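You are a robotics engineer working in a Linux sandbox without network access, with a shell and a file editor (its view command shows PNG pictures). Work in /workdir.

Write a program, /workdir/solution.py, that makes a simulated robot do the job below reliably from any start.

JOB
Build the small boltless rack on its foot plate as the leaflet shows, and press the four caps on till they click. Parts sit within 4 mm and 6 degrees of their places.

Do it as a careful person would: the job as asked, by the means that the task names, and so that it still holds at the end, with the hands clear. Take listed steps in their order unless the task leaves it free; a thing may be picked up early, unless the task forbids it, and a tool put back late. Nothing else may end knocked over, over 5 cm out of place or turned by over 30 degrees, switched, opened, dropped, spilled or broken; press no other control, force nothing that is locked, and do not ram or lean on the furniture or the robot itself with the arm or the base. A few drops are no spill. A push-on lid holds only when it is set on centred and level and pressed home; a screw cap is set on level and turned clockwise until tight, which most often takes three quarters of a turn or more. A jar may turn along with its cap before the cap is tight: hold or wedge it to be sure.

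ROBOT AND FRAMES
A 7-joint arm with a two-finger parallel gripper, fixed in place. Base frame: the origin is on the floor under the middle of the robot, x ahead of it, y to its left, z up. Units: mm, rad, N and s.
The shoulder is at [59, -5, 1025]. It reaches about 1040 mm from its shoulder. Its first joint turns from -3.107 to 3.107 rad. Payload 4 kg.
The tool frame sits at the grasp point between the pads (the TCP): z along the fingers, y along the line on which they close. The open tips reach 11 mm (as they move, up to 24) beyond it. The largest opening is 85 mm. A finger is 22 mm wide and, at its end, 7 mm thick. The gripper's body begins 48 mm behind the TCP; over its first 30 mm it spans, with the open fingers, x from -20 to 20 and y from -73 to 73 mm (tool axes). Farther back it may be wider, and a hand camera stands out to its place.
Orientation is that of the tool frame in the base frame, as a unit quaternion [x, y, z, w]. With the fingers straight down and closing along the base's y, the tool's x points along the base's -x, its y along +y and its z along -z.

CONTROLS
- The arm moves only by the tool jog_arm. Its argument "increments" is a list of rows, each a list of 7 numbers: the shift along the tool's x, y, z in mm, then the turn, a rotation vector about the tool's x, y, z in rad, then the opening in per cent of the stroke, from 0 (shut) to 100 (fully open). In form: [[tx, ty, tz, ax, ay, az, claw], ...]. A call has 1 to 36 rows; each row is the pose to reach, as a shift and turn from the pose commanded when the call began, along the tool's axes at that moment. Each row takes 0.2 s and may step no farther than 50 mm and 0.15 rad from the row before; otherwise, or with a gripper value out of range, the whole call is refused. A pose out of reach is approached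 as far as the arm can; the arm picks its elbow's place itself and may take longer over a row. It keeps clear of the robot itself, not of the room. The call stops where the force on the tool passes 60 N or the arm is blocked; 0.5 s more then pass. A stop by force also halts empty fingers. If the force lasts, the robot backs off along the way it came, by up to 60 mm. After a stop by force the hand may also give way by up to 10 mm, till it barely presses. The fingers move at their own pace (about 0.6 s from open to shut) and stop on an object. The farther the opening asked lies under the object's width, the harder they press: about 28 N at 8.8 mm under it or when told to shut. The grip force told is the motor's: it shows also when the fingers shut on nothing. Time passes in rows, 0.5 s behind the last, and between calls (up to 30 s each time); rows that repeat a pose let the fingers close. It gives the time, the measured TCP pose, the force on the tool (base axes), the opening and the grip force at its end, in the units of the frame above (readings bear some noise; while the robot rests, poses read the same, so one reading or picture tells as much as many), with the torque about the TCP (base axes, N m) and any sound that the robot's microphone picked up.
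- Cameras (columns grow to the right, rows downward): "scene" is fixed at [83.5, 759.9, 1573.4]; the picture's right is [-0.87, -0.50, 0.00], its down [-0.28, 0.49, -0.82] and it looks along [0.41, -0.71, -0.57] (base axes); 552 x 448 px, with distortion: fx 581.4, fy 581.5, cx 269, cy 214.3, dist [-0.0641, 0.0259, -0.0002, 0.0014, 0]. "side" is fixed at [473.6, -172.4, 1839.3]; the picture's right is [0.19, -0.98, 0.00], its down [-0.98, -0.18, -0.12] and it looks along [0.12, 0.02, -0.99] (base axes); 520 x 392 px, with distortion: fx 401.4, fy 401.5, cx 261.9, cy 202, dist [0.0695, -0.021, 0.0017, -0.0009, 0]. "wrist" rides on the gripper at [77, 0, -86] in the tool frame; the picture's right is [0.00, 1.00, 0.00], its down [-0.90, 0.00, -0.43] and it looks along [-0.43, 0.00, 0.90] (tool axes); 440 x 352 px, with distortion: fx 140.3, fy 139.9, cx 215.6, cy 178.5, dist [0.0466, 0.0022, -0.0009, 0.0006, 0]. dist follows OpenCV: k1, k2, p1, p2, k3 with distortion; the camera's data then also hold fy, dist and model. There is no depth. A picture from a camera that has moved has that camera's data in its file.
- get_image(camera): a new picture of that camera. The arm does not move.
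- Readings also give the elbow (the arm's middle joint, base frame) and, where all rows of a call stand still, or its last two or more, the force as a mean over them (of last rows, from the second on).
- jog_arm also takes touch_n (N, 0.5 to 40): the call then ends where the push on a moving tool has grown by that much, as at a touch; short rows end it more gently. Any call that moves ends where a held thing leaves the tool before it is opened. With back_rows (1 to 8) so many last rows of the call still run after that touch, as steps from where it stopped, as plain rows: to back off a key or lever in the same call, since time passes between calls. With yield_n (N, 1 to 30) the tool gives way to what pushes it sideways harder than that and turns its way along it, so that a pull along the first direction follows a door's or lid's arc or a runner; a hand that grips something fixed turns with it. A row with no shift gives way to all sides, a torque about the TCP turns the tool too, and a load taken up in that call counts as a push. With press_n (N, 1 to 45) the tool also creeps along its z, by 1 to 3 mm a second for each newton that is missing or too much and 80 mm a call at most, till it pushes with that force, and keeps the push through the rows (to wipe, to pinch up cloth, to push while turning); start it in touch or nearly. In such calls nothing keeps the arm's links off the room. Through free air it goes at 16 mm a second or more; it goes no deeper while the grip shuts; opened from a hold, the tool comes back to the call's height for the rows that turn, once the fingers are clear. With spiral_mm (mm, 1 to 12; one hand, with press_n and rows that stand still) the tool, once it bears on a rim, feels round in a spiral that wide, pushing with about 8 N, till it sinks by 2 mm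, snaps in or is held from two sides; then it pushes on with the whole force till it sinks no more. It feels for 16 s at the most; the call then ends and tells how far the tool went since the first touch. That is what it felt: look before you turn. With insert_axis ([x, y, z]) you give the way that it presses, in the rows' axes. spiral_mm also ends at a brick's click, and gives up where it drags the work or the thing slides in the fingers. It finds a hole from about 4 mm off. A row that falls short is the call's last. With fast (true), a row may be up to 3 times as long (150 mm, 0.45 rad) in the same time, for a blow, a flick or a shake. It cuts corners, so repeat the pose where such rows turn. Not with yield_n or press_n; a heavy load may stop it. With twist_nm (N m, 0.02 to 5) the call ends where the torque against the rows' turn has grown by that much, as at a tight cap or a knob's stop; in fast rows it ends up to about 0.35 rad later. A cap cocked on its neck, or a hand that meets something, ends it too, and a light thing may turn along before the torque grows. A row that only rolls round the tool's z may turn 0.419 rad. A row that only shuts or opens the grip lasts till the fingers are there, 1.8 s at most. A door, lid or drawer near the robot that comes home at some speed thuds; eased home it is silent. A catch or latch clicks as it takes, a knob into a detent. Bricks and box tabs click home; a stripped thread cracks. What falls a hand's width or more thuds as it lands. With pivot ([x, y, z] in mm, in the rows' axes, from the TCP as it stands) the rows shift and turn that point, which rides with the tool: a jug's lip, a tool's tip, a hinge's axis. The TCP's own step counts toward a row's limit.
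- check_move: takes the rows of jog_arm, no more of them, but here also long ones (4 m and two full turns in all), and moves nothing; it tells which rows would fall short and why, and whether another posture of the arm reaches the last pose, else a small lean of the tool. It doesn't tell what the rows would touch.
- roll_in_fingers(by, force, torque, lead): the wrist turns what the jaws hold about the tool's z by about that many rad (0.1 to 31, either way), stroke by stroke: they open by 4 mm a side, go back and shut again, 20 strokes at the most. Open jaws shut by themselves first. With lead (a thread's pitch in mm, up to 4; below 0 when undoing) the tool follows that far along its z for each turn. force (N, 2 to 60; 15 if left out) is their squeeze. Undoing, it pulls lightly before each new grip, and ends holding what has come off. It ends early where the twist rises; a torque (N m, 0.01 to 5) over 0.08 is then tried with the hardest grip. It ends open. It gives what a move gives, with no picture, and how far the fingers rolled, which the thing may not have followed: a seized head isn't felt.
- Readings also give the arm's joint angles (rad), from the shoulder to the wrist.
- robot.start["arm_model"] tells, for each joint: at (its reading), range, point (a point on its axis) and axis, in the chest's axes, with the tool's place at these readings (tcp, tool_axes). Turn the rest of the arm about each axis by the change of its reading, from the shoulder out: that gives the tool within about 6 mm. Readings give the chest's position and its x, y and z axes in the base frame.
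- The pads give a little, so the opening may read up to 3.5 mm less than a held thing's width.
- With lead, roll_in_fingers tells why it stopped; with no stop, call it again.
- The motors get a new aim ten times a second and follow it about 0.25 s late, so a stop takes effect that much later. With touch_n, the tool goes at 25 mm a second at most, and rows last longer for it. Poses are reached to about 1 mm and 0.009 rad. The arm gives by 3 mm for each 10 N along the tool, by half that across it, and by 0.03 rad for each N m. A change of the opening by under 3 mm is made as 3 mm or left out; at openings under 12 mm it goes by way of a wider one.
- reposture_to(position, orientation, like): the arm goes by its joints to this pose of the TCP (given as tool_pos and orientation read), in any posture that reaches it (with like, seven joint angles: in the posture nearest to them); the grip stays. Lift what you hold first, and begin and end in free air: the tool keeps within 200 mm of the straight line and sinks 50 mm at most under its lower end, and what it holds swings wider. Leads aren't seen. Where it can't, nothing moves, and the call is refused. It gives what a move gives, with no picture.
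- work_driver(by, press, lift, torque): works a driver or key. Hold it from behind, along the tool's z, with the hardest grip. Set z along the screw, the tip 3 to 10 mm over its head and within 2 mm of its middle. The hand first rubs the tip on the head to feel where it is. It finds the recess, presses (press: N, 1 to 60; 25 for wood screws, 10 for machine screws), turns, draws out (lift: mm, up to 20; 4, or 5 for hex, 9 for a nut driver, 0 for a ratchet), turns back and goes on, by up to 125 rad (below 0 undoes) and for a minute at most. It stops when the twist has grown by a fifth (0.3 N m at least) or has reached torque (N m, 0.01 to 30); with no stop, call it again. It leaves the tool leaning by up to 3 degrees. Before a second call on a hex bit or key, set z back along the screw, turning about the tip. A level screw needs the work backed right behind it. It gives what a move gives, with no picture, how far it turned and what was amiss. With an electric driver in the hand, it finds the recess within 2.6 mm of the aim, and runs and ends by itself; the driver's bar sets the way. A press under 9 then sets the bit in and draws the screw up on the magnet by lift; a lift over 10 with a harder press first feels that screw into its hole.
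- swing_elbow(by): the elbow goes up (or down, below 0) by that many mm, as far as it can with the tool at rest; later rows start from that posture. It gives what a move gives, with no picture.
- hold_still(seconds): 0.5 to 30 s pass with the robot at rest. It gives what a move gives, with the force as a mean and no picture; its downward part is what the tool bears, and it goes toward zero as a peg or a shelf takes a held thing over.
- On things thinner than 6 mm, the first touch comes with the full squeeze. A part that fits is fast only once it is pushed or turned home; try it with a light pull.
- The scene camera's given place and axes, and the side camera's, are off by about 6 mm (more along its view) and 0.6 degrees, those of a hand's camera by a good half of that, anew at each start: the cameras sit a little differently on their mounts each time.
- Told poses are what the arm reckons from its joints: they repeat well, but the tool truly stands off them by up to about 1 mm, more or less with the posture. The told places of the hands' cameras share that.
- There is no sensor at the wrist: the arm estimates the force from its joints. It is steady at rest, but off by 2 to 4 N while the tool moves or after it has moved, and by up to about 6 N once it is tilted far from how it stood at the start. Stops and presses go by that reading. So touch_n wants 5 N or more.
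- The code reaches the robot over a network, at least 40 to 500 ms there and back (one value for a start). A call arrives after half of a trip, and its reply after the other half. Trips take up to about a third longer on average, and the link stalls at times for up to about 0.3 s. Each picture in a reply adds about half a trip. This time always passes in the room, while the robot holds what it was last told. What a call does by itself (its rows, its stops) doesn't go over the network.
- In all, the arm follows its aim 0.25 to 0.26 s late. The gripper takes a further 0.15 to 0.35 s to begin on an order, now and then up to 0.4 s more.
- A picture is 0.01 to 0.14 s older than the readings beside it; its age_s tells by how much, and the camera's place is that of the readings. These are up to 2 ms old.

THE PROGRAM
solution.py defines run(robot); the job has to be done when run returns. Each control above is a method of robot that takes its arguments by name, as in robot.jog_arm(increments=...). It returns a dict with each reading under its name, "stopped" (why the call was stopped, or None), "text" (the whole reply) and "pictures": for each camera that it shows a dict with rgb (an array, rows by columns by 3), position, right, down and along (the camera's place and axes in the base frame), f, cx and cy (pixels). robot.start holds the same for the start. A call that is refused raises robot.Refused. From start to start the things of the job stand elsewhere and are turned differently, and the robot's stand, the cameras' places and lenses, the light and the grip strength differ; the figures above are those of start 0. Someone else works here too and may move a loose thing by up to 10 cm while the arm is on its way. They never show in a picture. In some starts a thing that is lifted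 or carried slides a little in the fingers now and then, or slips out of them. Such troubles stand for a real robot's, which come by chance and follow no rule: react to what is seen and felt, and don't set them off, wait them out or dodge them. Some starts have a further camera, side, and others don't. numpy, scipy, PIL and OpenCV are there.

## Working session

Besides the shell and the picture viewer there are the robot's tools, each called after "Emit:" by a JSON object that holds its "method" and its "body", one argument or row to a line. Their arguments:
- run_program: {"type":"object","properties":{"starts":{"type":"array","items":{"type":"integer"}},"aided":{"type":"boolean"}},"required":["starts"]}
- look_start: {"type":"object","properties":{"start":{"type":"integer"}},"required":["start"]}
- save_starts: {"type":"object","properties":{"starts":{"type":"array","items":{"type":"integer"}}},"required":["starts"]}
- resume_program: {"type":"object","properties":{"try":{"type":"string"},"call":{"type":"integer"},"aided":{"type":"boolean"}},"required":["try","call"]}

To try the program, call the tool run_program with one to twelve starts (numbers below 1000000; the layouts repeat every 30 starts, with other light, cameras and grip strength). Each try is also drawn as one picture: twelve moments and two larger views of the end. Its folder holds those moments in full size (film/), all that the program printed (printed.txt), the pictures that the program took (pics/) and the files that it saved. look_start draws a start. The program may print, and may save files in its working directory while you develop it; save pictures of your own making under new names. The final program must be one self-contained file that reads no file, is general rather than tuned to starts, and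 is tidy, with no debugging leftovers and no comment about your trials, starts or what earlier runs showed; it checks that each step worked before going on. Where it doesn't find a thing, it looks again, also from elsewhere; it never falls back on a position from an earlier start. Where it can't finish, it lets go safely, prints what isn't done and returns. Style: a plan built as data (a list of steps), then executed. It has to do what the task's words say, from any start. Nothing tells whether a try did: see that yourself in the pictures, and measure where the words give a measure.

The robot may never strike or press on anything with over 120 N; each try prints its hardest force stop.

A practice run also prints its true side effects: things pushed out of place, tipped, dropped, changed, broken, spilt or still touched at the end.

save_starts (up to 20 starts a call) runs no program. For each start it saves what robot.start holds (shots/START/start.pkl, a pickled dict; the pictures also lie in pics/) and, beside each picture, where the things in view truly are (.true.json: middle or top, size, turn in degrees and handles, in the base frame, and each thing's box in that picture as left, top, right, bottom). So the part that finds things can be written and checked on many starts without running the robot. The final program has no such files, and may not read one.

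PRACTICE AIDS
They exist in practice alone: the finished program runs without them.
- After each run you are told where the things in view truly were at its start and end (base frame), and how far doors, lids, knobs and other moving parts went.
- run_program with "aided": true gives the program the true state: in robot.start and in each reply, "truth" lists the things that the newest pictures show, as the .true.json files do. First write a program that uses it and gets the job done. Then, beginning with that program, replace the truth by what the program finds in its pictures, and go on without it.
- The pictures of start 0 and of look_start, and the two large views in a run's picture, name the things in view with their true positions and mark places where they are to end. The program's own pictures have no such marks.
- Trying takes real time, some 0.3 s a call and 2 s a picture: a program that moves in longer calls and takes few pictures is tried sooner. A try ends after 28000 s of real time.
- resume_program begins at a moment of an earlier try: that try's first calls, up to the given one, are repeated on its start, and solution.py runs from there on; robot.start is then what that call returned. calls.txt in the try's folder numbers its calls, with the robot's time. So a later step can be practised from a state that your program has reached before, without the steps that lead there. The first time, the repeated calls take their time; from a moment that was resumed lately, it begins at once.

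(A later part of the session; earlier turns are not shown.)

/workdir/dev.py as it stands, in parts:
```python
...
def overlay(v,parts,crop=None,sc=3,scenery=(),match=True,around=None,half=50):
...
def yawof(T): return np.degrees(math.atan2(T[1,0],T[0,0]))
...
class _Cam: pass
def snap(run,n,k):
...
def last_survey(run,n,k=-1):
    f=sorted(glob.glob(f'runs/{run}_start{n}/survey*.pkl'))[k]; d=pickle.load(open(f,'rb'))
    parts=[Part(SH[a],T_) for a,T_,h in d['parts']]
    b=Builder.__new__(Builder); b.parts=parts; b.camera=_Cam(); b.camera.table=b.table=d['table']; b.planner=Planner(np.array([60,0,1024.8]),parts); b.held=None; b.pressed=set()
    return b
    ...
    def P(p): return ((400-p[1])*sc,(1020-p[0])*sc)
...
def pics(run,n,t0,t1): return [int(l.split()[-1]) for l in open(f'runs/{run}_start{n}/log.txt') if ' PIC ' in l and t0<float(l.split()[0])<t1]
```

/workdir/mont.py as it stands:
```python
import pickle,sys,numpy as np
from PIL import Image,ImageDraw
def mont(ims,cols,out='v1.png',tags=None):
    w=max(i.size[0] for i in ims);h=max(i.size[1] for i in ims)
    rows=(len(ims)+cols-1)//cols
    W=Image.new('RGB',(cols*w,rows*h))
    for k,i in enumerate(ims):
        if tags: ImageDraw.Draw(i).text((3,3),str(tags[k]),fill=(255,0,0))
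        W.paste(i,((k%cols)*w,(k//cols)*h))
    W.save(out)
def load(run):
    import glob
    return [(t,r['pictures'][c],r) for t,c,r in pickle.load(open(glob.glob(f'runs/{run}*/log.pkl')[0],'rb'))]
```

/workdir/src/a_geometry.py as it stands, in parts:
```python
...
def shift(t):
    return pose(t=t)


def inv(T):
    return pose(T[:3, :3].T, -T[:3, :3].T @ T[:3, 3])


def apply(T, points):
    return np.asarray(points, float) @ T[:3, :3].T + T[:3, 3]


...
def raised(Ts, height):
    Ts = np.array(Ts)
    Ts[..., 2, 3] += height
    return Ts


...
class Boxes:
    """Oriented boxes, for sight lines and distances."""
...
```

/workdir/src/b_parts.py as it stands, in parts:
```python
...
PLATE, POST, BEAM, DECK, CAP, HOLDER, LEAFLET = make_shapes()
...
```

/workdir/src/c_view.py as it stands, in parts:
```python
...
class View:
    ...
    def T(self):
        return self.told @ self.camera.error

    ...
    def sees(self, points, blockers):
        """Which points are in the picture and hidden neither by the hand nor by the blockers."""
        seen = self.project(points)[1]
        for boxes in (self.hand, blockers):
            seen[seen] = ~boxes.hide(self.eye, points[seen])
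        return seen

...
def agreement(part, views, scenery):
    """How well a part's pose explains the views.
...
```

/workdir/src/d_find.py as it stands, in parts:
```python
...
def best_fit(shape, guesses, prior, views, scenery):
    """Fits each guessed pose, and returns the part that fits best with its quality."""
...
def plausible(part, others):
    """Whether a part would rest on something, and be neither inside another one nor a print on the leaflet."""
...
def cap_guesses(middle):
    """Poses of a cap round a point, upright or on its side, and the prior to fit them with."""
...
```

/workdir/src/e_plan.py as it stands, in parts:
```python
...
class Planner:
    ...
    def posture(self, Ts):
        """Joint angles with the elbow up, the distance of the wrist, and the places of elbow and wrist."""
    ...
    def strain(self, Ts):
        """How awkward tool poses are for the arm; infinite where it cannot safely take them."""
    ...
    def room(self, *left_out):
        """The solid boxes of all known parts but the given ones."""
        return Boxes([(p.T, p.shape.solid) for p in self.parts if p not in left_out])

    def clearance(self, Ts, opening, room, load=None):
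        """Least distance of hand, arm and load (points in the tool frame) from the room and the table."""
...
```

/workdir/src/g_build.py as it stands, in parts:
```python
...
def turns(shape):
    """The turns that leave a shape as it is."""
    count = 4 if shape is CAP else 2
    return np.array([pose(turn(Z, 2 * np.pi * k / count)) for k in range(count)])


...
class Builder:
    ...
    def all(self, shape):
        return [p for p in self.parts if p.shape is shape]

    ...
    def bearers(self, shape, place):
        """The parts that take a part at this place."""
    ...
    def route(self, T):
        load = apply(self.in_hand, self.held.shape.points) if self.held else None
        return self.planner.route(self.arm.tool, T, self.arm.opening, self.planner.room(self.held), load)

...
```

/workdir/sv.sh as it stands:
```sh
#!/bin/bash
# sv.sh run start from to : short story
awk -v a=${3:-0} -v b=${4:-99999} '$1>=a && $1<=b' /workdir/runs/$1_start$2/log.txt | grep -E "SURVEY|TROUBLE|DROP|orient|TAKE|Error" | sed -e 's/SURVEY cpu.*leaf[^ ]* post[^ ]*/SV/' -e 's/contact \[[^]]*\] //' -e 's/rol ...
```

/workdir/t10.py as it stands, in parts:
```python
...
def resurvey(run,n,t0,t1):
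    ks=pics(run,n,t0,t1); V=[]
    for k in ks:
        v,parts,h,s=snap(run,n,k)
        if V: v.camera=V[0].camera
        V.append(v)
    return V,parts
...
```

Emit:
{"method": "run_program", "body": {
  "starts": [53,44,49,59,30,35],
  "aided": true
}}

```text
start 53: the program ran to its end; ended at 2517 s after 853 calls; force stops 0; side effects: none; picture: runs/022_start53/film.png
truly, at the start (base frame, mm): rack foot plate middle [581.0, -144.0, 761.0], turned 7.0 degrees; rack post middle [635.0, 33.0, 820.0], turned 31.0 degrees; rack post middle [509.0, 287.0, 820.0], turned 101.0 degrees; rack post middle [375.0, 166.0, 820.0], turned 65.0 degrees; rack post middle [394.0, -133.0, 820.0], turned 80.0 degrees; rack beam middle [578.0, -305.0, 752.0], turned 173.0 degrees; rack beam middle [402.0, -492.0, 752.0], turned 84.0 degrees; rack deck middle [627.0, -580.0, 758.0], turned 151.0 degrees; post cap middle [515.0, 155.0, 748.0], turned -5.0 degrees; post cap middle [814.0, 135.0, 748.0], turned 145.0 degrees; post cap middle [392.0, 97.0, 748.0], turned -71.0 degrees; post cap middle [493.0, 67.0, 748.0], turned -105.0 degrees; post holder middle [623.0, 130.0, 760.0], turned -90.0 degrees; rack leaflet middle [862.0, -174.0, 873.0], turned -94.0 degrees
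truly, at the end (base frame, mm): rack foot plate middle [581.0, -144.0, 761.0], turned 7.0 degrees; rack post middle [693.0, -69.0, 832.0], turned 7.0 degrees; rack post middle [707.0, -188.0, 832.0], turned -173.0 degrees; rack post middle [470.0, -218.0, 832.0], turned 7.0 degrees; rack post middle [455.0, -99.0, 832.0], turned 7.0 degrees; rack beam middle [574.0, -85.0, 863.0], turned 7.0 degrees; rack beam middle [589.0, -203.0, 863.0], turned -173.0 degrees; rack deck middle [581.0, -145.0, 885.0], turned -173.0 degrees; post cap middle [751.0, -137.0, 748.0], turned 2.0 degrees; post cap middle [692.0, -70.0, 908.0], turned -173.0 degrees; post cap middle [471.0, -218.0, 908.0], turned -173.0 degrees; post cap middle [707.0, -188.0, 908.0], turned 8.0 degrees
stand post 1: the part fell out of the fingers
stand post 1: the part fell out of the fingers
hook in beam 1: the part fell out of the fingers
hook in beam 2: the beam is not where it was
set cap 1 on: the part fell out of the fingers
set cap 2 on: the part fell out of the fingers
set cap 2 on: the part fell out of the fingers
set cap 3 on: the part fell out of the fingers
set cap 4 on: no cap could be reached
set cap 4 on: no cap could be reached
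set cap 4 on: no cap could be reached
set cap 4 on: no cap could be reached
set cap 4 on: no cap could be reached
set cap 4 on: no cap could be reached
Not done: set cap 4 on, press cap 4 home

start 44: the program ran to its end; ended at 2419 s after 828 calls; force stops 0; side effects: rk cap2 is still touched; picture: runs/022_start44/film.png
truly, at the start (base frame, mm): rack foot plate middle [629.0, -117.0, 761.0], turned 1.0 degrees; rack post middle [466.0, 228.0, 820.0], turned 35.0 degrees; rack post middle [534.0, 314.0, 820.0], turned -4.0 degrees; rack post middle [477.0, 50.0, 820.0], turned -139.0 degrees; rack post middle [562.0, 16.0, 820.0], turned -67.0 degrees; rack beam middle [495.0, -383.0, 752.0], turned 88.0 degrees; rack beam middle [409.0, -540.0, 752.0], turned 93.0 degrees; rack deck middle [717.0, -471.0, 758.0], turned 150.0 degrees; post cap middle [418.0, 42.0, 748.0], turned -55.0 degrees; post cap middle [691.0, 36.0, 748.0], turned -2.0 degrees; post cap middle [532.0, 23.0, 748.0], turned -89.0 degrees; post cap middle [801.0, 206.0, 748.0], turned 68.0 degrees; post holder middle [673.0, 130.0, 760.0], turned -90.0 degrees
truly, at the end (base frame, mm): rack foot plate middle [629.0, -117.0, 761.0], turned 1.0 degrees; rack post middle [508.0, -60.0, 832.0], turned 1.0 degrees; rack post middle [750.0, -175.0, 832.0], turned 1.0 degrees; rack post middle [510.0, -180.0, 832.0], turned -179.0 degrees; rack post middle [747.0, -54.0, 832.0], turned 1.0 degrees; rack beam middle [627.0, -57.0, 863.0], turned -179.0 degrees; rack beam middle [630.0, -177.0, 863.0], turned -179.0 degrees; rack deck middle [629.0, -116.0, 885.0], turned -179.0 degrees; post cap middle [746.0, -55.0, 908.0], turned -179.0 degrees; post cap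 middle [510.0, -180.0, 908.0], turned -179.0 degrees; post cap middle [118.0, -68.0, 153.0], turned -36.0 degrees; post cap middle [749.0, -175.0, 908.0], turned 93.0 degrees; post holder middle [674.0, 127.0, 760.0], turned -90.0 degrees; rack leaflet middle [914.0, -63.0, 873.0], turned -84.0 degrees
set cap 1 on: there is no free path
look the table over: the part fell out of the fingers
set cap 2 on: the part fell out of the fingers
set cap 3 on: the part fell out of the fingers
set cap 3 on: the cap would not go in
set cap 4 on: no loose cap was found
set cap 4 on: no loose cap was found
set cap 4 on: no loose cap was found
set cap 4 on: no loose cap was found
set cap 4 on: no loose cap was found
set cap 4 on: no loose cap was found
Not done: set cap 4 on, press cap 4 home

start 49: the program ran to its end; ended at 1035 s after 371 calls; force stops 0; side effects: none; picture: runs/022_start49/film.png
truly, at the start (base frame, mm): rack foot plate middle [557.0, -261.0, 761.0], turned -170.0 degrees; rack post middle [612.0, 227.0, 820.0], turned -81.0 degrees; rack post middle [686.0, -57.0, 820.0], turned -10.0 degrees; rack post middle [482.0, 178.0, 820.0], turned 128.0 degrees; rack post middle [546.0, -14.0, 820.0], turned 158.0 degrees; rack beam middle [373.0, -265.0, 752.0], turned 88.0 degrees; rack beam middle [429.0, -554.0, 752.0], turned -85.0 degrees; rack deck middle [607.0, -525.0, 758.0], turned -20.0 degrees; post cap middle [398.0, 109.0, 748.0], turned 91.0 degrees; post cap middle [453.0, 62.0, 748.0], turned 93.0 degrees; post cap middle [623.0, -43.0, 748.0], turned 41.0 degrees; post cap middle [425.0, 248.0, 748.0], turned -152.0 degrees; post holder middle [623.0, 80.0, 760.0], turned -90.0 degrees
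truly, at the end (base frame, mm): rack foot plate middle [557.0, -261.0, 761.0], turned -170.0 degrees; rack post middle [666.0, -182.0, 832.0], turned -170.0 degrees; rack post middle [429.0, -222.0, 832.0], turned -170.0 degrees; rack post middle [686.0, -300.0, 832.0], turned -170.0 degrees; rack post middle [450.0, -340.0, 832.0], turned 10.0 degrees; rack beam middle [548.0, -201.0, 863.0], turned -170.0 degrees; rack beam middle [568.0, -320.0, 863.0], turned 10.0 degrees; rack deck middle [558.0, -261.0, 885.0], turned 9.0 degrees; post cap middle [430.0, -221.0, 909.0], turned 99.0 degrees; post cap middle [450.0, -340.0, 909.0], turned 10.0 degrees; post cap middle [666.0, -181.0, 909.0], turned 100.0 degrees; post cap middle [685.0, -300.0, 908.0], turned -80.0 degrees; post holder middle [623.0, 80.0, 760.0], turned -90.0 degrees
stand post 4: the part fell out of the fingers
set cap 2 on: the part fell out of the fingers
The rack is built and its four caps have clicked home.

start 59: the program ran to its end; ended at 1559 s after 530 calls; force stops 0; side effects: none; picture: runs/022_start59/film.png
truly, at the start (base frame, mm): rack foot plate middle [601.0, -267.0, 761.0], turned 89.0 degrees; rack post middle [723.0, -185.0, 820.0], turned 113.0 degrees; rack post middle [529.0, 63.0, 820.0], turned 96.0 degrees; rack post middle [680.0, 163.0, 820.0], turned 140.0 degrees; rack post middle [509.0, 137.0, 820.0], turned 147.0 degrees; rack beam middle [492.0, -543.0, 752.0], turned -110.0 degrees; rack beam middle [363.0, -585.0, 752.0], turned 78.0 degrees; rack deck middle [685.0, -642.0, 758.0], turned -43.0 degrees; post cap middle [464.0, -82.0, 748.0], turned 33.0 degrees; post cap middle [417.0, 129.0, 748.0], turned 26.0 degrees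; post cap middle [390.0, -28.0, 748.0], turned -65.0 degrees; post cap middle [412.0, -100.0, 748.0], turned 70.0 degrees; post holder middle [623.0, 30.0, 760.0], turned -90.0 degrees; rack leaflet middle [885.0, -171.0, 873.0], turned -84.0 degrees
truly, at the end (base frame, mm): rack foot plate middle [601.0, -267.0, 761.0], turned 89.0 degrees; rack post middle [539.0, -386.0, 832.0], turned 89.0 degrees; rack post middle [663.0, -148.0, 832.0], turned 89.0 degrees; rack post middle [542.0, -146.0, 832.0], turned 89.0 degrees; rack post middle [659.0, -388.0, 832.0], turned 89.0 degrees; rack beam middle [541.0, -266.0, 863.0], turned -91.0 degrees; rack beam middle [661.0, -268.0, 863.0], turned 89.0 degrees; rack deck middle [650.0, 111.0, 769.0], turned -26.0 degrees; post cap middle [464.0, -82.0, 748.0], turned 33.0 degrees; post cap middle [417.0, 129.0, 748.0], turned 26.0 degrees; post cap middle [390.0, -28.0, 748.0], turned -65.0 degrees; post cap middle [412.0, -100.0, 748.0], turned 70.0 degrees; post holder middle [622.0, 29.0, 760.0], turned -90.0 degrees; rack leaflet middle [885.0, -171.0, 873.0], turned -84.0 degrees; wall hook box middle [963.0, 350.0, 777.0], turned -97.0 degrees
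clear round the plate: the part fell out of the fingers
stand post 1: the part fell out of the fingers
hook in beam 2: the part fell out of the fingers
lay the deck on: the deck is not where it was
lay the deck on: the deck is not where it was
lay the deck on: the deck is not where it was
lay the deck on: the fingers did not close on the deck
lay the deck on: the fingers did not close on the deck
lay the deck on: the deck is not where it was
Not done: lay the deck on, set cap 1 on, press cap 1 home, set cap 2 on, press cap 2 home, set cap 3 on, press cap 3 home, set cap 4 on, press cap 4 home

start 30: the program ran to its end; ended at 2218 s after 786 calls; force stops 0; side effects: none; picture: runs/022_start30/film.png
truly, at the start (base frame, mm): rack foot plate middle [672.0, -153.0, 761.0], turned -97.0 degrees; rack post middle [841.0, -146.0, 820.0], turned -162.0 degrees; rack post middle [662.0, 55.0, 820.0], turned -134.0 degrees; rack post middle [575.0, 115.0, 837.0], turned 174.0 degrees; rack post middle [592.0, 185.0, 820.0], turned -102.0 degrees; rack beam middle [625.0, -441.0, 752.0], turned -108.0 degrees; rack beam middle [554.0, -451.0, 752.0], turned 92.0 degrees; rack deck middle [760.0, -479.0, 758.0], turned -92.0 degrees; post cap middle [568.0, 48.0, 748.0], turned 141.0 degrees; post cap middle [581.0, 116.0, 748.0], turned 49.0 degrees; post cap middle [507.0, -72.0, 748.0], turned -21.0 degrees; post cap middle [930.0, 100.0, 748.0], turned 76.0 degrees
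truly, at the end (base frame, mm): rack foot plate middle [672.0, -153.0, 761.0], turned -97.0 degrees; rack post middle [627.0, -26.0, 832.0], turned 83.0 degrees; rack post middle [746.0, -41.0, 832.0], turned -97.0 degrees; rack post middle [598.0, -264.0, 832.0], turned 83.0 degrees; rack post middle [717.0, -279.0, 832.0], turned -97.0 degrees; rack beam middle [613.0, -146.0, 863.0], turned 83.0 degrees; rack beam middle [732.0, -160.0, 863.0], turned 83.0 degrees; rack deck middle [672.0, -153.0, 885.0], turned -97.0 degrees; post cap middle [598.0, -265.0, 909.0], turned -8.0 degrees; post cap middle [746.0, -41.0, 908.0], turned 83.0 degrees; post cap middle [717.0, -279.0, 908.0], turned 83.0 degrees; post cap middle [664.0, -114.0, 760.0], turned -152.0 degrees
stand post 1: the part fell out of the fingers
hook in beam 1: the part fell out of the fingers
clear round the plate: the part fell out of the fingers
hook in beam 1: the part fell out of the fingers
set cap 3 on: the part fell out of the fingers
set cap 4 on: the part fell out of the fingers
set cap 4 on: no loose cap was found
set cap 4 on: no loose cap was found
set cap 4 on: no loose cap was found
set cap 4 on: no loose cap was found
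set cap 4 on: no loose cap was found
Not done: set cap 4 on, press cap 4 home

start 35: the program ran to its end; ended at 1492 s after 489 calls; force stops 0; side effects: none; picture: runs/022_start35/film.png
truly, at the start (base frame, mm): rack foot plate middle [470.0, -101.0, 761.0], turned -90.0 degrees; rack post middle [591.0, 1.0, 820.0], turned -61.0 degrees; rack post middle [579.0, 219.0, 820.0], turned -150.0 degrees; rack post middle [790.0, 7.0, 750.0], turned -17.0 degrees; rack post middle [594.0, 135.0, 820.0], turned -176.0 degrees; rack beam middle [506.0, -399.0, 752.0], turned -88.0 degrees; rack beam middle [424.0, -434.0, 752.0], turned -93.0 degrees; rack deck middle [620.0, -420.0, 758.0], turned -89.0 degrees; post cap middle [489.0, 364.0, 748.0], turned 32.0 degrees; post cap middle [674.0, -27.0, 748.0], turned 62.0 degrees; post cap middle [720.0, -96.0, 748.0], turned -42.0 degrees; post cap middle [825.0, 116.0, 748.0], turned -43.0 degrees; post holder middle [673.0, 180.0, 760.0], turned -90.0 degrees
truly, at the end (base frame, mm): rack foot plate middle [470.0, -101.0, 761.0], turned -90.0 degrees; rack post middle [530.0, -221.0, 832.0], turned -90.0 degrees; rack post middle [410.0, -221.0, 832.0], turned -90.0 degrees; rack post middle [410.0, 19.0, 832.0], turned 91.0 degrees; rack post middle [530.0, 19.0, 832.0], turned 90.0 degrees; rack beam middle [410.0, -102.0, 863.0], turned 90.0 degrees; rack beam middle [530.0, -100.0, 863.0], turned -90.0 degrees; rack deck middle [689.0, -181.0, 758.0], turned -82.0 degrees; post cap middle [489.0, 364.0, 748.0], turned 32.0 degrees; post cap middle [674.0, -27.0, 748.0], turned 62.0 degrees; post cap middle [810.0, -152.0, 748.0], turned -149.0 degrees; post cap middle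 [825.0, 116.0, 748.0], turned -43.0 degrees; rack leaflet middle [925.0, -182.0, 873.0], turned -89.0 degrees; post holder middle [673.0, 180.0, 760.0], turned -90.0 degrees
stand post 3: the part fell out of the fingers
hook in beam 2: the part fell out of the fingers
lay the deck on: the part fell out of the fingers
lay the deck on: the fingers did not close on the deck
lay the deck on: the fingers did not close on the deck
lay the deck on: the fingers did not close on the deck
lay the deck on: the fingers did not close on the deck
lay the deck on: the fingers did not close on the deck
Not done: lay the deck on, set cap 1 on, press cap 1 home, set cap 2 on, press cap 2 home, set cap 3 on, press cap 3 home, set cap 4 on, press cap 4 home
```

```bash
cd /workdir && python - <<'E'
from PIL import Image
W=Image.new('RGB',(1320,720),'white')
for k,n in enumerate((53,59,35,30)):
    import glob
    f=sorted(glob.glob(f'runs/022_start{n}/film/*'))
    print(n,len(f),f[-1])
    im=Image.open([x for x in f if x.endswith('.png') or x.endswith('.jpg')][-1]); print(im.size)
    W.paste(im.crop((60,60,500,300)).resize((660,360),Image.BICUBIC),(660*(k%2),360*(k//2)))
W.save('v1.png')
E
./sv.sh 022 59 0 9999 120 | grep -vE "orient|SV" | cut -c1-110 | sed -n '1,3p;14,40p'; grep -h "SURVEY" runs/022_start59/log.txt | grep -o "deck[^ ]*" | tr '\n' ' '; grep -h "SURVEY" runs/022_start35/log.txt | grep -o "deck[^ ]*" | tr '\n' ' '; grep -h DROP runs/022_start35/log.txt
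```

```text
53 12 runs/022_start53/film/11_2517s.png
(640, 400)
59 12 runs/022_start59/film/11_1559s.png
(640, 400)
35 12 runs/022_start35/film/11_1492s.png
(640, 400)
30 12 runs/022_start30/film/11_2218s.png
(640, 400)
 92.8 TAKE [ 685,-642, 758.] close 0 lean 11/11 roll 0.32 stopover [500,320,740.]
 155.3 DROP deck [640,172,952.]
 161.2 TROUBLE the part fell out of the fingers
 675.1 TAKE [480,340,820.] close 0 lean 0/0 final
 728.6 TAKE [ 364,-585, 752.] close 1 lean 0/0 final
 777.3 TAKE [ 492,-543, 752.] close 1 lean 11/11 final
 799.4 DROP beam [ 415,-424, 859.]
 804.6 TROUBLE the part fell out of the fingers
 926.3 SURVEY cpu 9 cam [4.32 2.67 1.98] [-0.03 0.33 0.26] foot[601,-266,760] leaf[927,-165,837] beam[662,-267
 926.3 TAKE [ 402,-433, 752.] close 1 lean 0/0 final
 972.1 TAKE [652,118,789.] close 0 lean 12/0 final
 981.0 TROUBLE the deck is not where it was
1073.2 SURVEY cpu 2 cam [4.32 2.67 1.98] [-0.03 0.33 0.26] foot[601,-266,760] leaf[927,-166,837] beam[662,-267
1073.2 TAKE [652,118,789.] close 0 lean 12/0 final
1087.2 TROUBLE the deck is not where it was
1179.6 SURVEY cpu 2 cam [4.32 2.67 1.98] [-0.03 0.33 0.26] foot[601,-266,760] leaf[926,-166,837] beam[662,-267
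1179.6 TAKE [652,118,789.] close 0 lean 12/0 final
1193.6 TROUBLE the deck is not where it was
1302.4 SURVEY cpu 3 cam [4.32 2.67 1.98] [-0.03 0.33 0.26] foot[601,-266,760] leaf[926,-166,837] beam[662,-267
1302.4 TAKE [653,118,788.] close 0 lean 12/0 final
1321.9 TROUBLE the fingers did not close on the deck
1413.9 SURVEY cpu 2 cam [4.32 2.67 1.98] [-0.03 0.33 0.26] foot[601,-266,760] leaf[927,-166,837] beam[662,-267
1413.9 TAKE [652,118,788.] close 0 lean 12/0 final
1438.2 TROUBLE the fingers did not close on the deck
1547.0 SURVEY cpu 3 cam [4.32 2.67 1.98] [-0.03 0.33 0.26] foot[601,-266,760] leaf[927,-166,837] beam[662,-267
1547.0 TAKE [652,117,789.] close 0 lean 12/0 final
1555.9 TROUBLE the deck is not where it was
deck[685,-642,758] deck[652,117,789]t12 deck[652,117,789]t12 deck[652,118,789]t12 deck[652,118,789]t12 deck[652,118,789]t12 deck[653,118,788]t11 deck[652,118,788]t11 deck[652,117,789]t12 deck[620,-420,758] deck[620,-420,758] deck[620,-420,758] deck[689,-181,775] deck[689,-181,775] deck[690,-181,775] deck[689,-181,775] deck[689,-181,775]  876.5 DROP deck [ 516. -172.  968.]
```

View /workdir/v1.png

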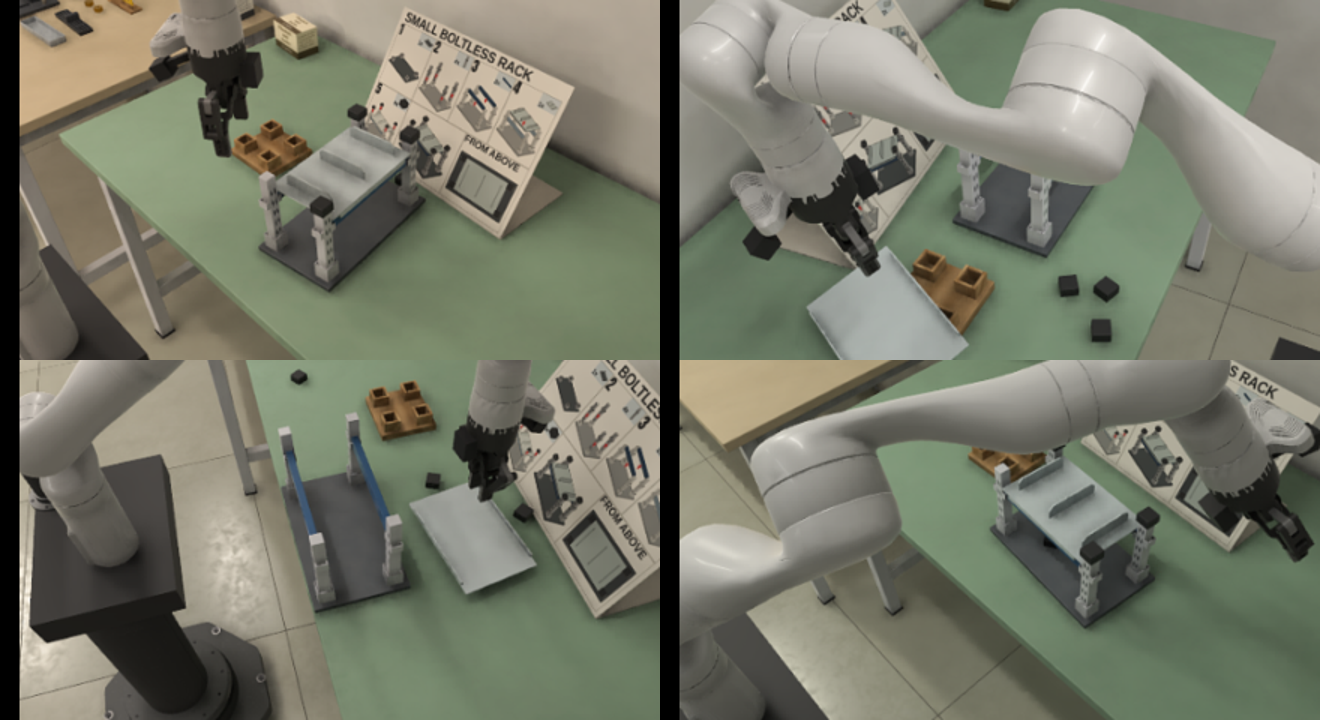

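```bash
cd /workdir && for d in runs/018* runs/019* runs/020* runs/021*; do echo -n "$(grep -c PRESS $d/log.txt)"; done; echo; grep -h "DROP deck" runs/01[3-7]*/log.txt | wc -l; sed -n '61,97p' dev.py | cut -c1-190; cat t10.py | cut -c1-200; grep -h -E "DROP|TROUBLE" runs/022_start44/log.txt | head -12; grep -B3 "no free path" runs/022_start44/log.txt | cut -c1-170
```

```text
44444443444444444444444344404444
0
SH={s.name:s for s in WANTED}
def loadparts(n): return [Part(SH[k],T) for k,T in pickle.load(open(f'/tmp/parts{n}.pkl','rb'))]
def wire(v,items,crop=None,sc=2,gamma=1):
    crop=crop or (0,0,*v.size)
    im=Image.fromarray(np.clip((v.rgb/255.)**gamma*255,0,255).astype('u1')).crop(crop); im=im.resize((im.size[0]*sc,im.size[1]*sc),Image.BICUBIC); d=ImageDraw.Draw(im)
    for T,boxes in items:
      for b in boxes:
        for i,j,k in ((0,1,2),(1,2,0),(2,0,1)):
            for sj in(0,1):
                for sk in (0,1):
                    P=np.zeros((20,3)); P[:,i]=np.linspace(b[0,i],b[1,i],20); P[:,j]=b[sj,j]; P[:,k]=b[sk,k]
                    uv,ok=v.project(apply(T,P)); uv=(uv[ok]+.5-crop[:2])*sc
                    if len(uv)>1: d.line([tuple(x) for x in uv],fill=(255,0,0))
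    return im

class _Cam: pass
def snap(run,n,k):
    s=pickle.load(open(f'runs/{run}_start{n}/s{k:03d}.pkl','rb'))
    c=Camera.__new__(Camera); c.error=s['error']; c.tint=s['tint']; c.table=pickle.load(open(sorted(glob.glob(f'runs/{run}_start{n}/survey*.pkl'))[0],'rb'))['table']
    v=View(c,*s['shot']); v.rgb=s['shot'][0]['rgb']
    parts=[Part(SH[a],T) for a,T,h in s['parts']]
    held=next((p for p,(a,T,h) in zip(parts,s['parts']) if h),None)
    if held: held.T=v.tool@s['in_hand']
    return v,parts,held,s

def survey_data(run,n,k0=0):
    f=sorted(glob.glob(f'runs/{run}_start{n}/survey*.pkl'))[0]; d=pickle.load(open(f,'rb'))
    S=[pickle.load(open(f'runs/{run}_start{n}/s{k:03d}.pkl','rb')) for k in range(k0,40) if os.path.exists(f'runs/{run}_start{n}/s{k:03d}.pkl')]
    S=[s for s in S if s['error'] is None]
    cam=Camera([s['shot'][0] for s in S]); cam.error=d['error']; cam.table=d['table']; V=[]
    for s in S: v=View(cam,*s['shot']); v.rgb=s['shot'][0]['rgb']; V.append(v)
    T=[]
    for s in S:
        for x in s['truth'] or []:
            if not any(x['name']==y['name'] and np.abs(np.subtract(x['centre'],y['centre'])).max()<4 for y in T): T.append(x)
    return V,[Part(SH[a],T_) for a,T_,h in d['parts']],d['table'],T

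exec(open('dev.py').read())
def resurvey(run,n,t0,t1):
    ks=pics(run,n,t0,t1); V=[]
    for k in ks:
        v,parts,h,s=snap(run,n,k)
        if V: v.camera=V[0].camera
        V.append(v)
    return V,parts
if __name__=='__main__':
  ims=[]
  for t0,t1,c in ((673,840,(750,-174,921)),(1111,1277,(627,138,769))):
    V,parts=resurvey('017',14,t0,t1); c=np.array(c,float); tab=V[0].camera.table
    reg=ndimage.binary_dilation(tab,iterations=3); cells=carve(V,reg)
    pts=np.c_[FLOOR_PLAN[cells[:,0],cells[:,1]],LAYERS[cells[:,2]]]; m=np.linalg.norm(pts-c,axis=1)<14
    sh,cnt=evidence(pts[m],V,Boxes([(p.T,p.shape.solid) for p in parts])); print(len(V),'cells',m.sum(),'dark',np.percentile(sh[:,DARK],(10,50,90)),'count',np.percentile(cnt,(10,50,90)), 'all',np.perc
    p,w=slender_cells(DARK,cells,reg,V,parts); print(len(p),(np.linalg.norm(p-c,axis=1)<20).sum())
    G,pr=cap_guesses(c); part,sc=best_fit(CAP,G,pr,V,parts); print(part.centre,part.T[2,2],sc,plausible(part,parts))
    L=sorted(V,key=lambda v:np.linalg.norm(v.eye-c))[:8]; ims+=[overlay(v,[],around=c,half=27,sc=3) for v in L]
  mont(ims,8)
 484.9 TROUBLE there is no free path
 493.4 DROP cap [692.   4. 948.]
 498.2 TROUBLE the part fell out of the fingers
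 751.9 DROP cap [708. -35. 939.]
 757.0 TROUBLE the part fell out of the fingers
 959.1 DROP cap [ 455. -156. 1001.]
 963.9 TROUBLE the part fell out of the fingers
1219.1 TROUBLE the cap would not go in
1519.5 TROUBLE no loose cap was found
1680.8 TROUBLE no loose cap was found
1860.9 TROUBLE no loose cap was found
2035.3 TROUBLE no loose cap was found
 481.0   feel False left [0.6, -0.1, 5.3] [0.2, -0.6, -0.2]
 482.8    .159 jog 3  [686.9, 39.9, 775.2] F [0.6, 2.8, 6.8] w 27.3 q3 0.0 mean force: [0.41, 1.91, 6.39]
 484.9    .160 jog 7  [686.1, 36.8, 800.0] F [0.4, 0.7, -1.5] w 27.3 q3 0.0 mean force: [0.3, 0.47, -1.43]
 484.9 TROUBLE there is no free path
```

```bash
cd /workdir && awk '$1>=465 && $1<=486' runs/022_start44/log.txt | cut -c1-190; grep -h SURVEY runs/022_start44/log.txt | head -2 | grep -oE "(post|leaf|foot)\[[^ ]*" | tr '\n' ' '; cat > t14.py <<'E'
exec(open('dev.py').read())
k=pics('022',44,470,480)[-1]; v,parts,h,s=snap('022',44,k)
H=[p for p in parts if p.shape is HOLDER]; print([(p.centre,yawof(p.T)) for p in H]); print([(x['name'],x['centre'],x['yaw']) for x in s['truth'] if 'holder' in x['name'] or 'cap' in x['name']])
ims=[overlay(v,H+[p for p in parts if p.shape is CAP],sc=2,scenery=parts,crop=(60,20,380,300))]
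v,parts,h,s=snap('022',44,k+1); ims.append(overlay(v,H,sc=2,scenery=parts,crop=(60,20,380,300)))
mont(ims[:1],1)
E
python t14.py
```

```text
 468.3    .152 jog 15  [599.9, 3.0, 1037.2] F [1.3, 0.2, -1.3] w 12.7 q3 0.0 mean force: [1.24, 0.26, -1.2]
 468.3   PIC 44
 468.3   rack foot [-0.0, 0.4] q0.78/95 ; deck [0.1, 0.7] q0.90/476 ; beam [-0.1, 0.4] q0.00/66 ; beam [-0.0, 0.4] q0.00/4 ; post [-0.3, 0.2] q0.80/54 ; post [0.2, 0.4] q0.87/59 ; post [-0.1
 468.3   INSPECT deck mis 1.0 T[1.3, -1.6, -1.2] t0/0 y1
 468.3 PUT cap (1, -1)
 468.3  TAKE [691.  37. 749.] contact [0.  0.  8.5] close 1 lean 11/11 roll 0.00 open 35.0 final
 472.2    .154 jog 3  [599.9, 3.0, 1037.3] F [1.2, 0.3, -1.2] w 34.8 q3 0.0 mean force: [1.27, 0.27, -1.24]
 476.6    .155 jog 18  [688.0, 37.2, 814.3] F [0.6, 0.3, -0.6] w 34.8 q3 0.0 mean force: [0.6, 0.21, -0.72]
 476.6   PIC 45
 476.6   confirm cap [-0.5, -0.6, 0.0] [0.0, -0.0, -0.9] [ 0.8   0.95 48.87  0.02] T[0.8, -0.8, -0.7] t0/0 y0
 478.5    .157 jog 4  [685.9, 37.4, 813.8] F [0.3, 0.2, -1.0] w 34.8 q3 0.0 mean force: [0.25, 0.23, -0.79]
 481.0    .158 jog 9 {'touch_n': 10} [686.7, 36.8, 774.5] F [-0.5, -0.2, 5.5] w 35.1 q3 0.0 
 481.0   feel False left [0.6, -0.1, 5.3] [0.2, -0.6, -0.2]
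 482.8    .159 jog 3  [686.9, 39.9, 775.2] F [0.6, 2.8, 6.8] w 27.3 q3 0.0 mean force: [0.41, 1.91, 6.39]
 484.9    .160 jog 7  [686.1, 36.8, 800.0] F [0.4, 0.7, -1.5] w 27.3 q3 0.0 mean force: [0.3, 0.47, -1.43]
 484.9 TROUBLE there is no free path
 484.9 RECOVER cap 27.3
foot[629,-116,761] leaf[955,-57,837] post[672,131,761] post[561,17,820] post[476,51,820] post[533,315,820] post[465,229,820] foot[628,-116,762] leaf[955,-58,837] post[673,128,761] post[747,-54,833] post[510,-179,833] post[749,-174,833] post[508,-59,833] [(array([672.37, 130.89, 760.55]), np.float64(90.03422774884851))]
[('post cap', [418.0, 42.0, 748.0], -55.0), ('post cap', [691.0, 36.0, 748.0], -2.0), ('post cap', [532.0, 23.0, 748.0], -89.0), ('post cap', [801.0, 206.0, 748.0], 68.0), ('post holder', [673.0, 130.0, 760.0], -90.0)]
```

View /workdir/v1.png

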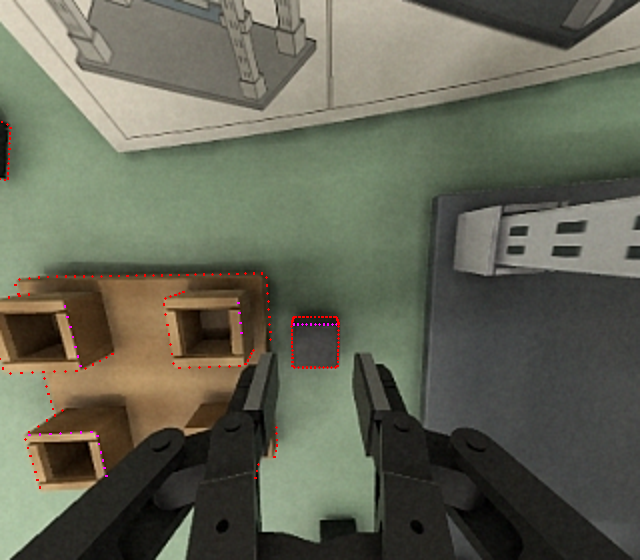

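```bash
cd /workdir && cat > t14.py <<'E'
exec(open('dev.py').read())
k=pics('022',44,470,480)[-1]; v,parts,h,s=snap('022',44,k)
b=last_survey('022',44,0); b.parts[:]=parts; P=b.planner
cap=min(b.all(CAP),key=lambda p:np.linalg.norm(p.centre-(691,37,749)))
tool=v.tool.copy(); tool[:3,3]=(686.9,39.9,775.2); ih=inv(tool)@cap.T; c=apply(ih,(0,0,8.5)); ih=shift(-c[1]*Y)@ih
start=tool.copy(); start[:3,3]=(686.1,36.8,800); load=apply(ih,CAP.points); room=P.room(cap)
print('start',P.clearance(np.array([raised(start,h) for h in range(0,200,15)]),27.3,room,load),P.strain(np.array([raised(start,h) for h in range(0,200,30)])))
seat=b.seat(CAP,(1,-1),b.bearers(CAP,(1,-1)))
for S in turns(CAP):
    g=raised(seat@S@inv(ih),22); print(P.posture(g[None])[1],P.strain(g[None]),P.clearance(g[None],27.3,room,load),bool(P.route(start,g,27.3,room,load)))
# cap under the deck
exec(open('t10.py').read().split("if __name__")[0].split('\n',1)[1])
L=[l.split()[0] for l in open('runs/022_start30/log.txt') if 'SURVEY' in l]
V,parts=resurvey('022',30,float(L[-2])+1,float(L[-1])); c=np.array([664,-114,760.5]); B=Boxes([(p.T,p.shape.boxes) for p in parts])
S=[v for v in V if v.sees(c[None],B)[0]]; print(len(V),'views, seen in',len(S),[round(np.linalg.norm(v.eye-c)) for v in S])
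G,pr=cap_guesses(c); part,sc=best_fit(CAP,G,pr,V,parts); print(part.centre,part.T[2,2],sc,agreement(part,V,parts),plausible(part,parts))
mont([overlay(v,[],around=c,half=27,sc=3) for v in S[:7]],7)
E
OMP_NUM_THREADS=1 python t14.py
```

```text
start [14.99 14.21 13.81 16.99 25.76 26.   26.   26.   26.   26.   26.   26.   26.   26.  ] [0.04 0.04 0.04 0.04 0.04 0.04 0.04]
[691.59] [0.18] [9.42] False
[768.42] [inf] [9.42] False
[807.27] [inf] [9.42] False
[734.51] [inf] [9.42] False
24 views, seen in 5 [613, 499, 456, 518, 441]
[ 663.76 -115.58  759.22] 0.9999841183726975 0.9101620357295203 Agreement(outline=np.float64(0.9101620357295203), colour=np.float64(0.9997205144760222), judged=np.float64(102.70580995646397), bare=np.float64(0.0)) True
```

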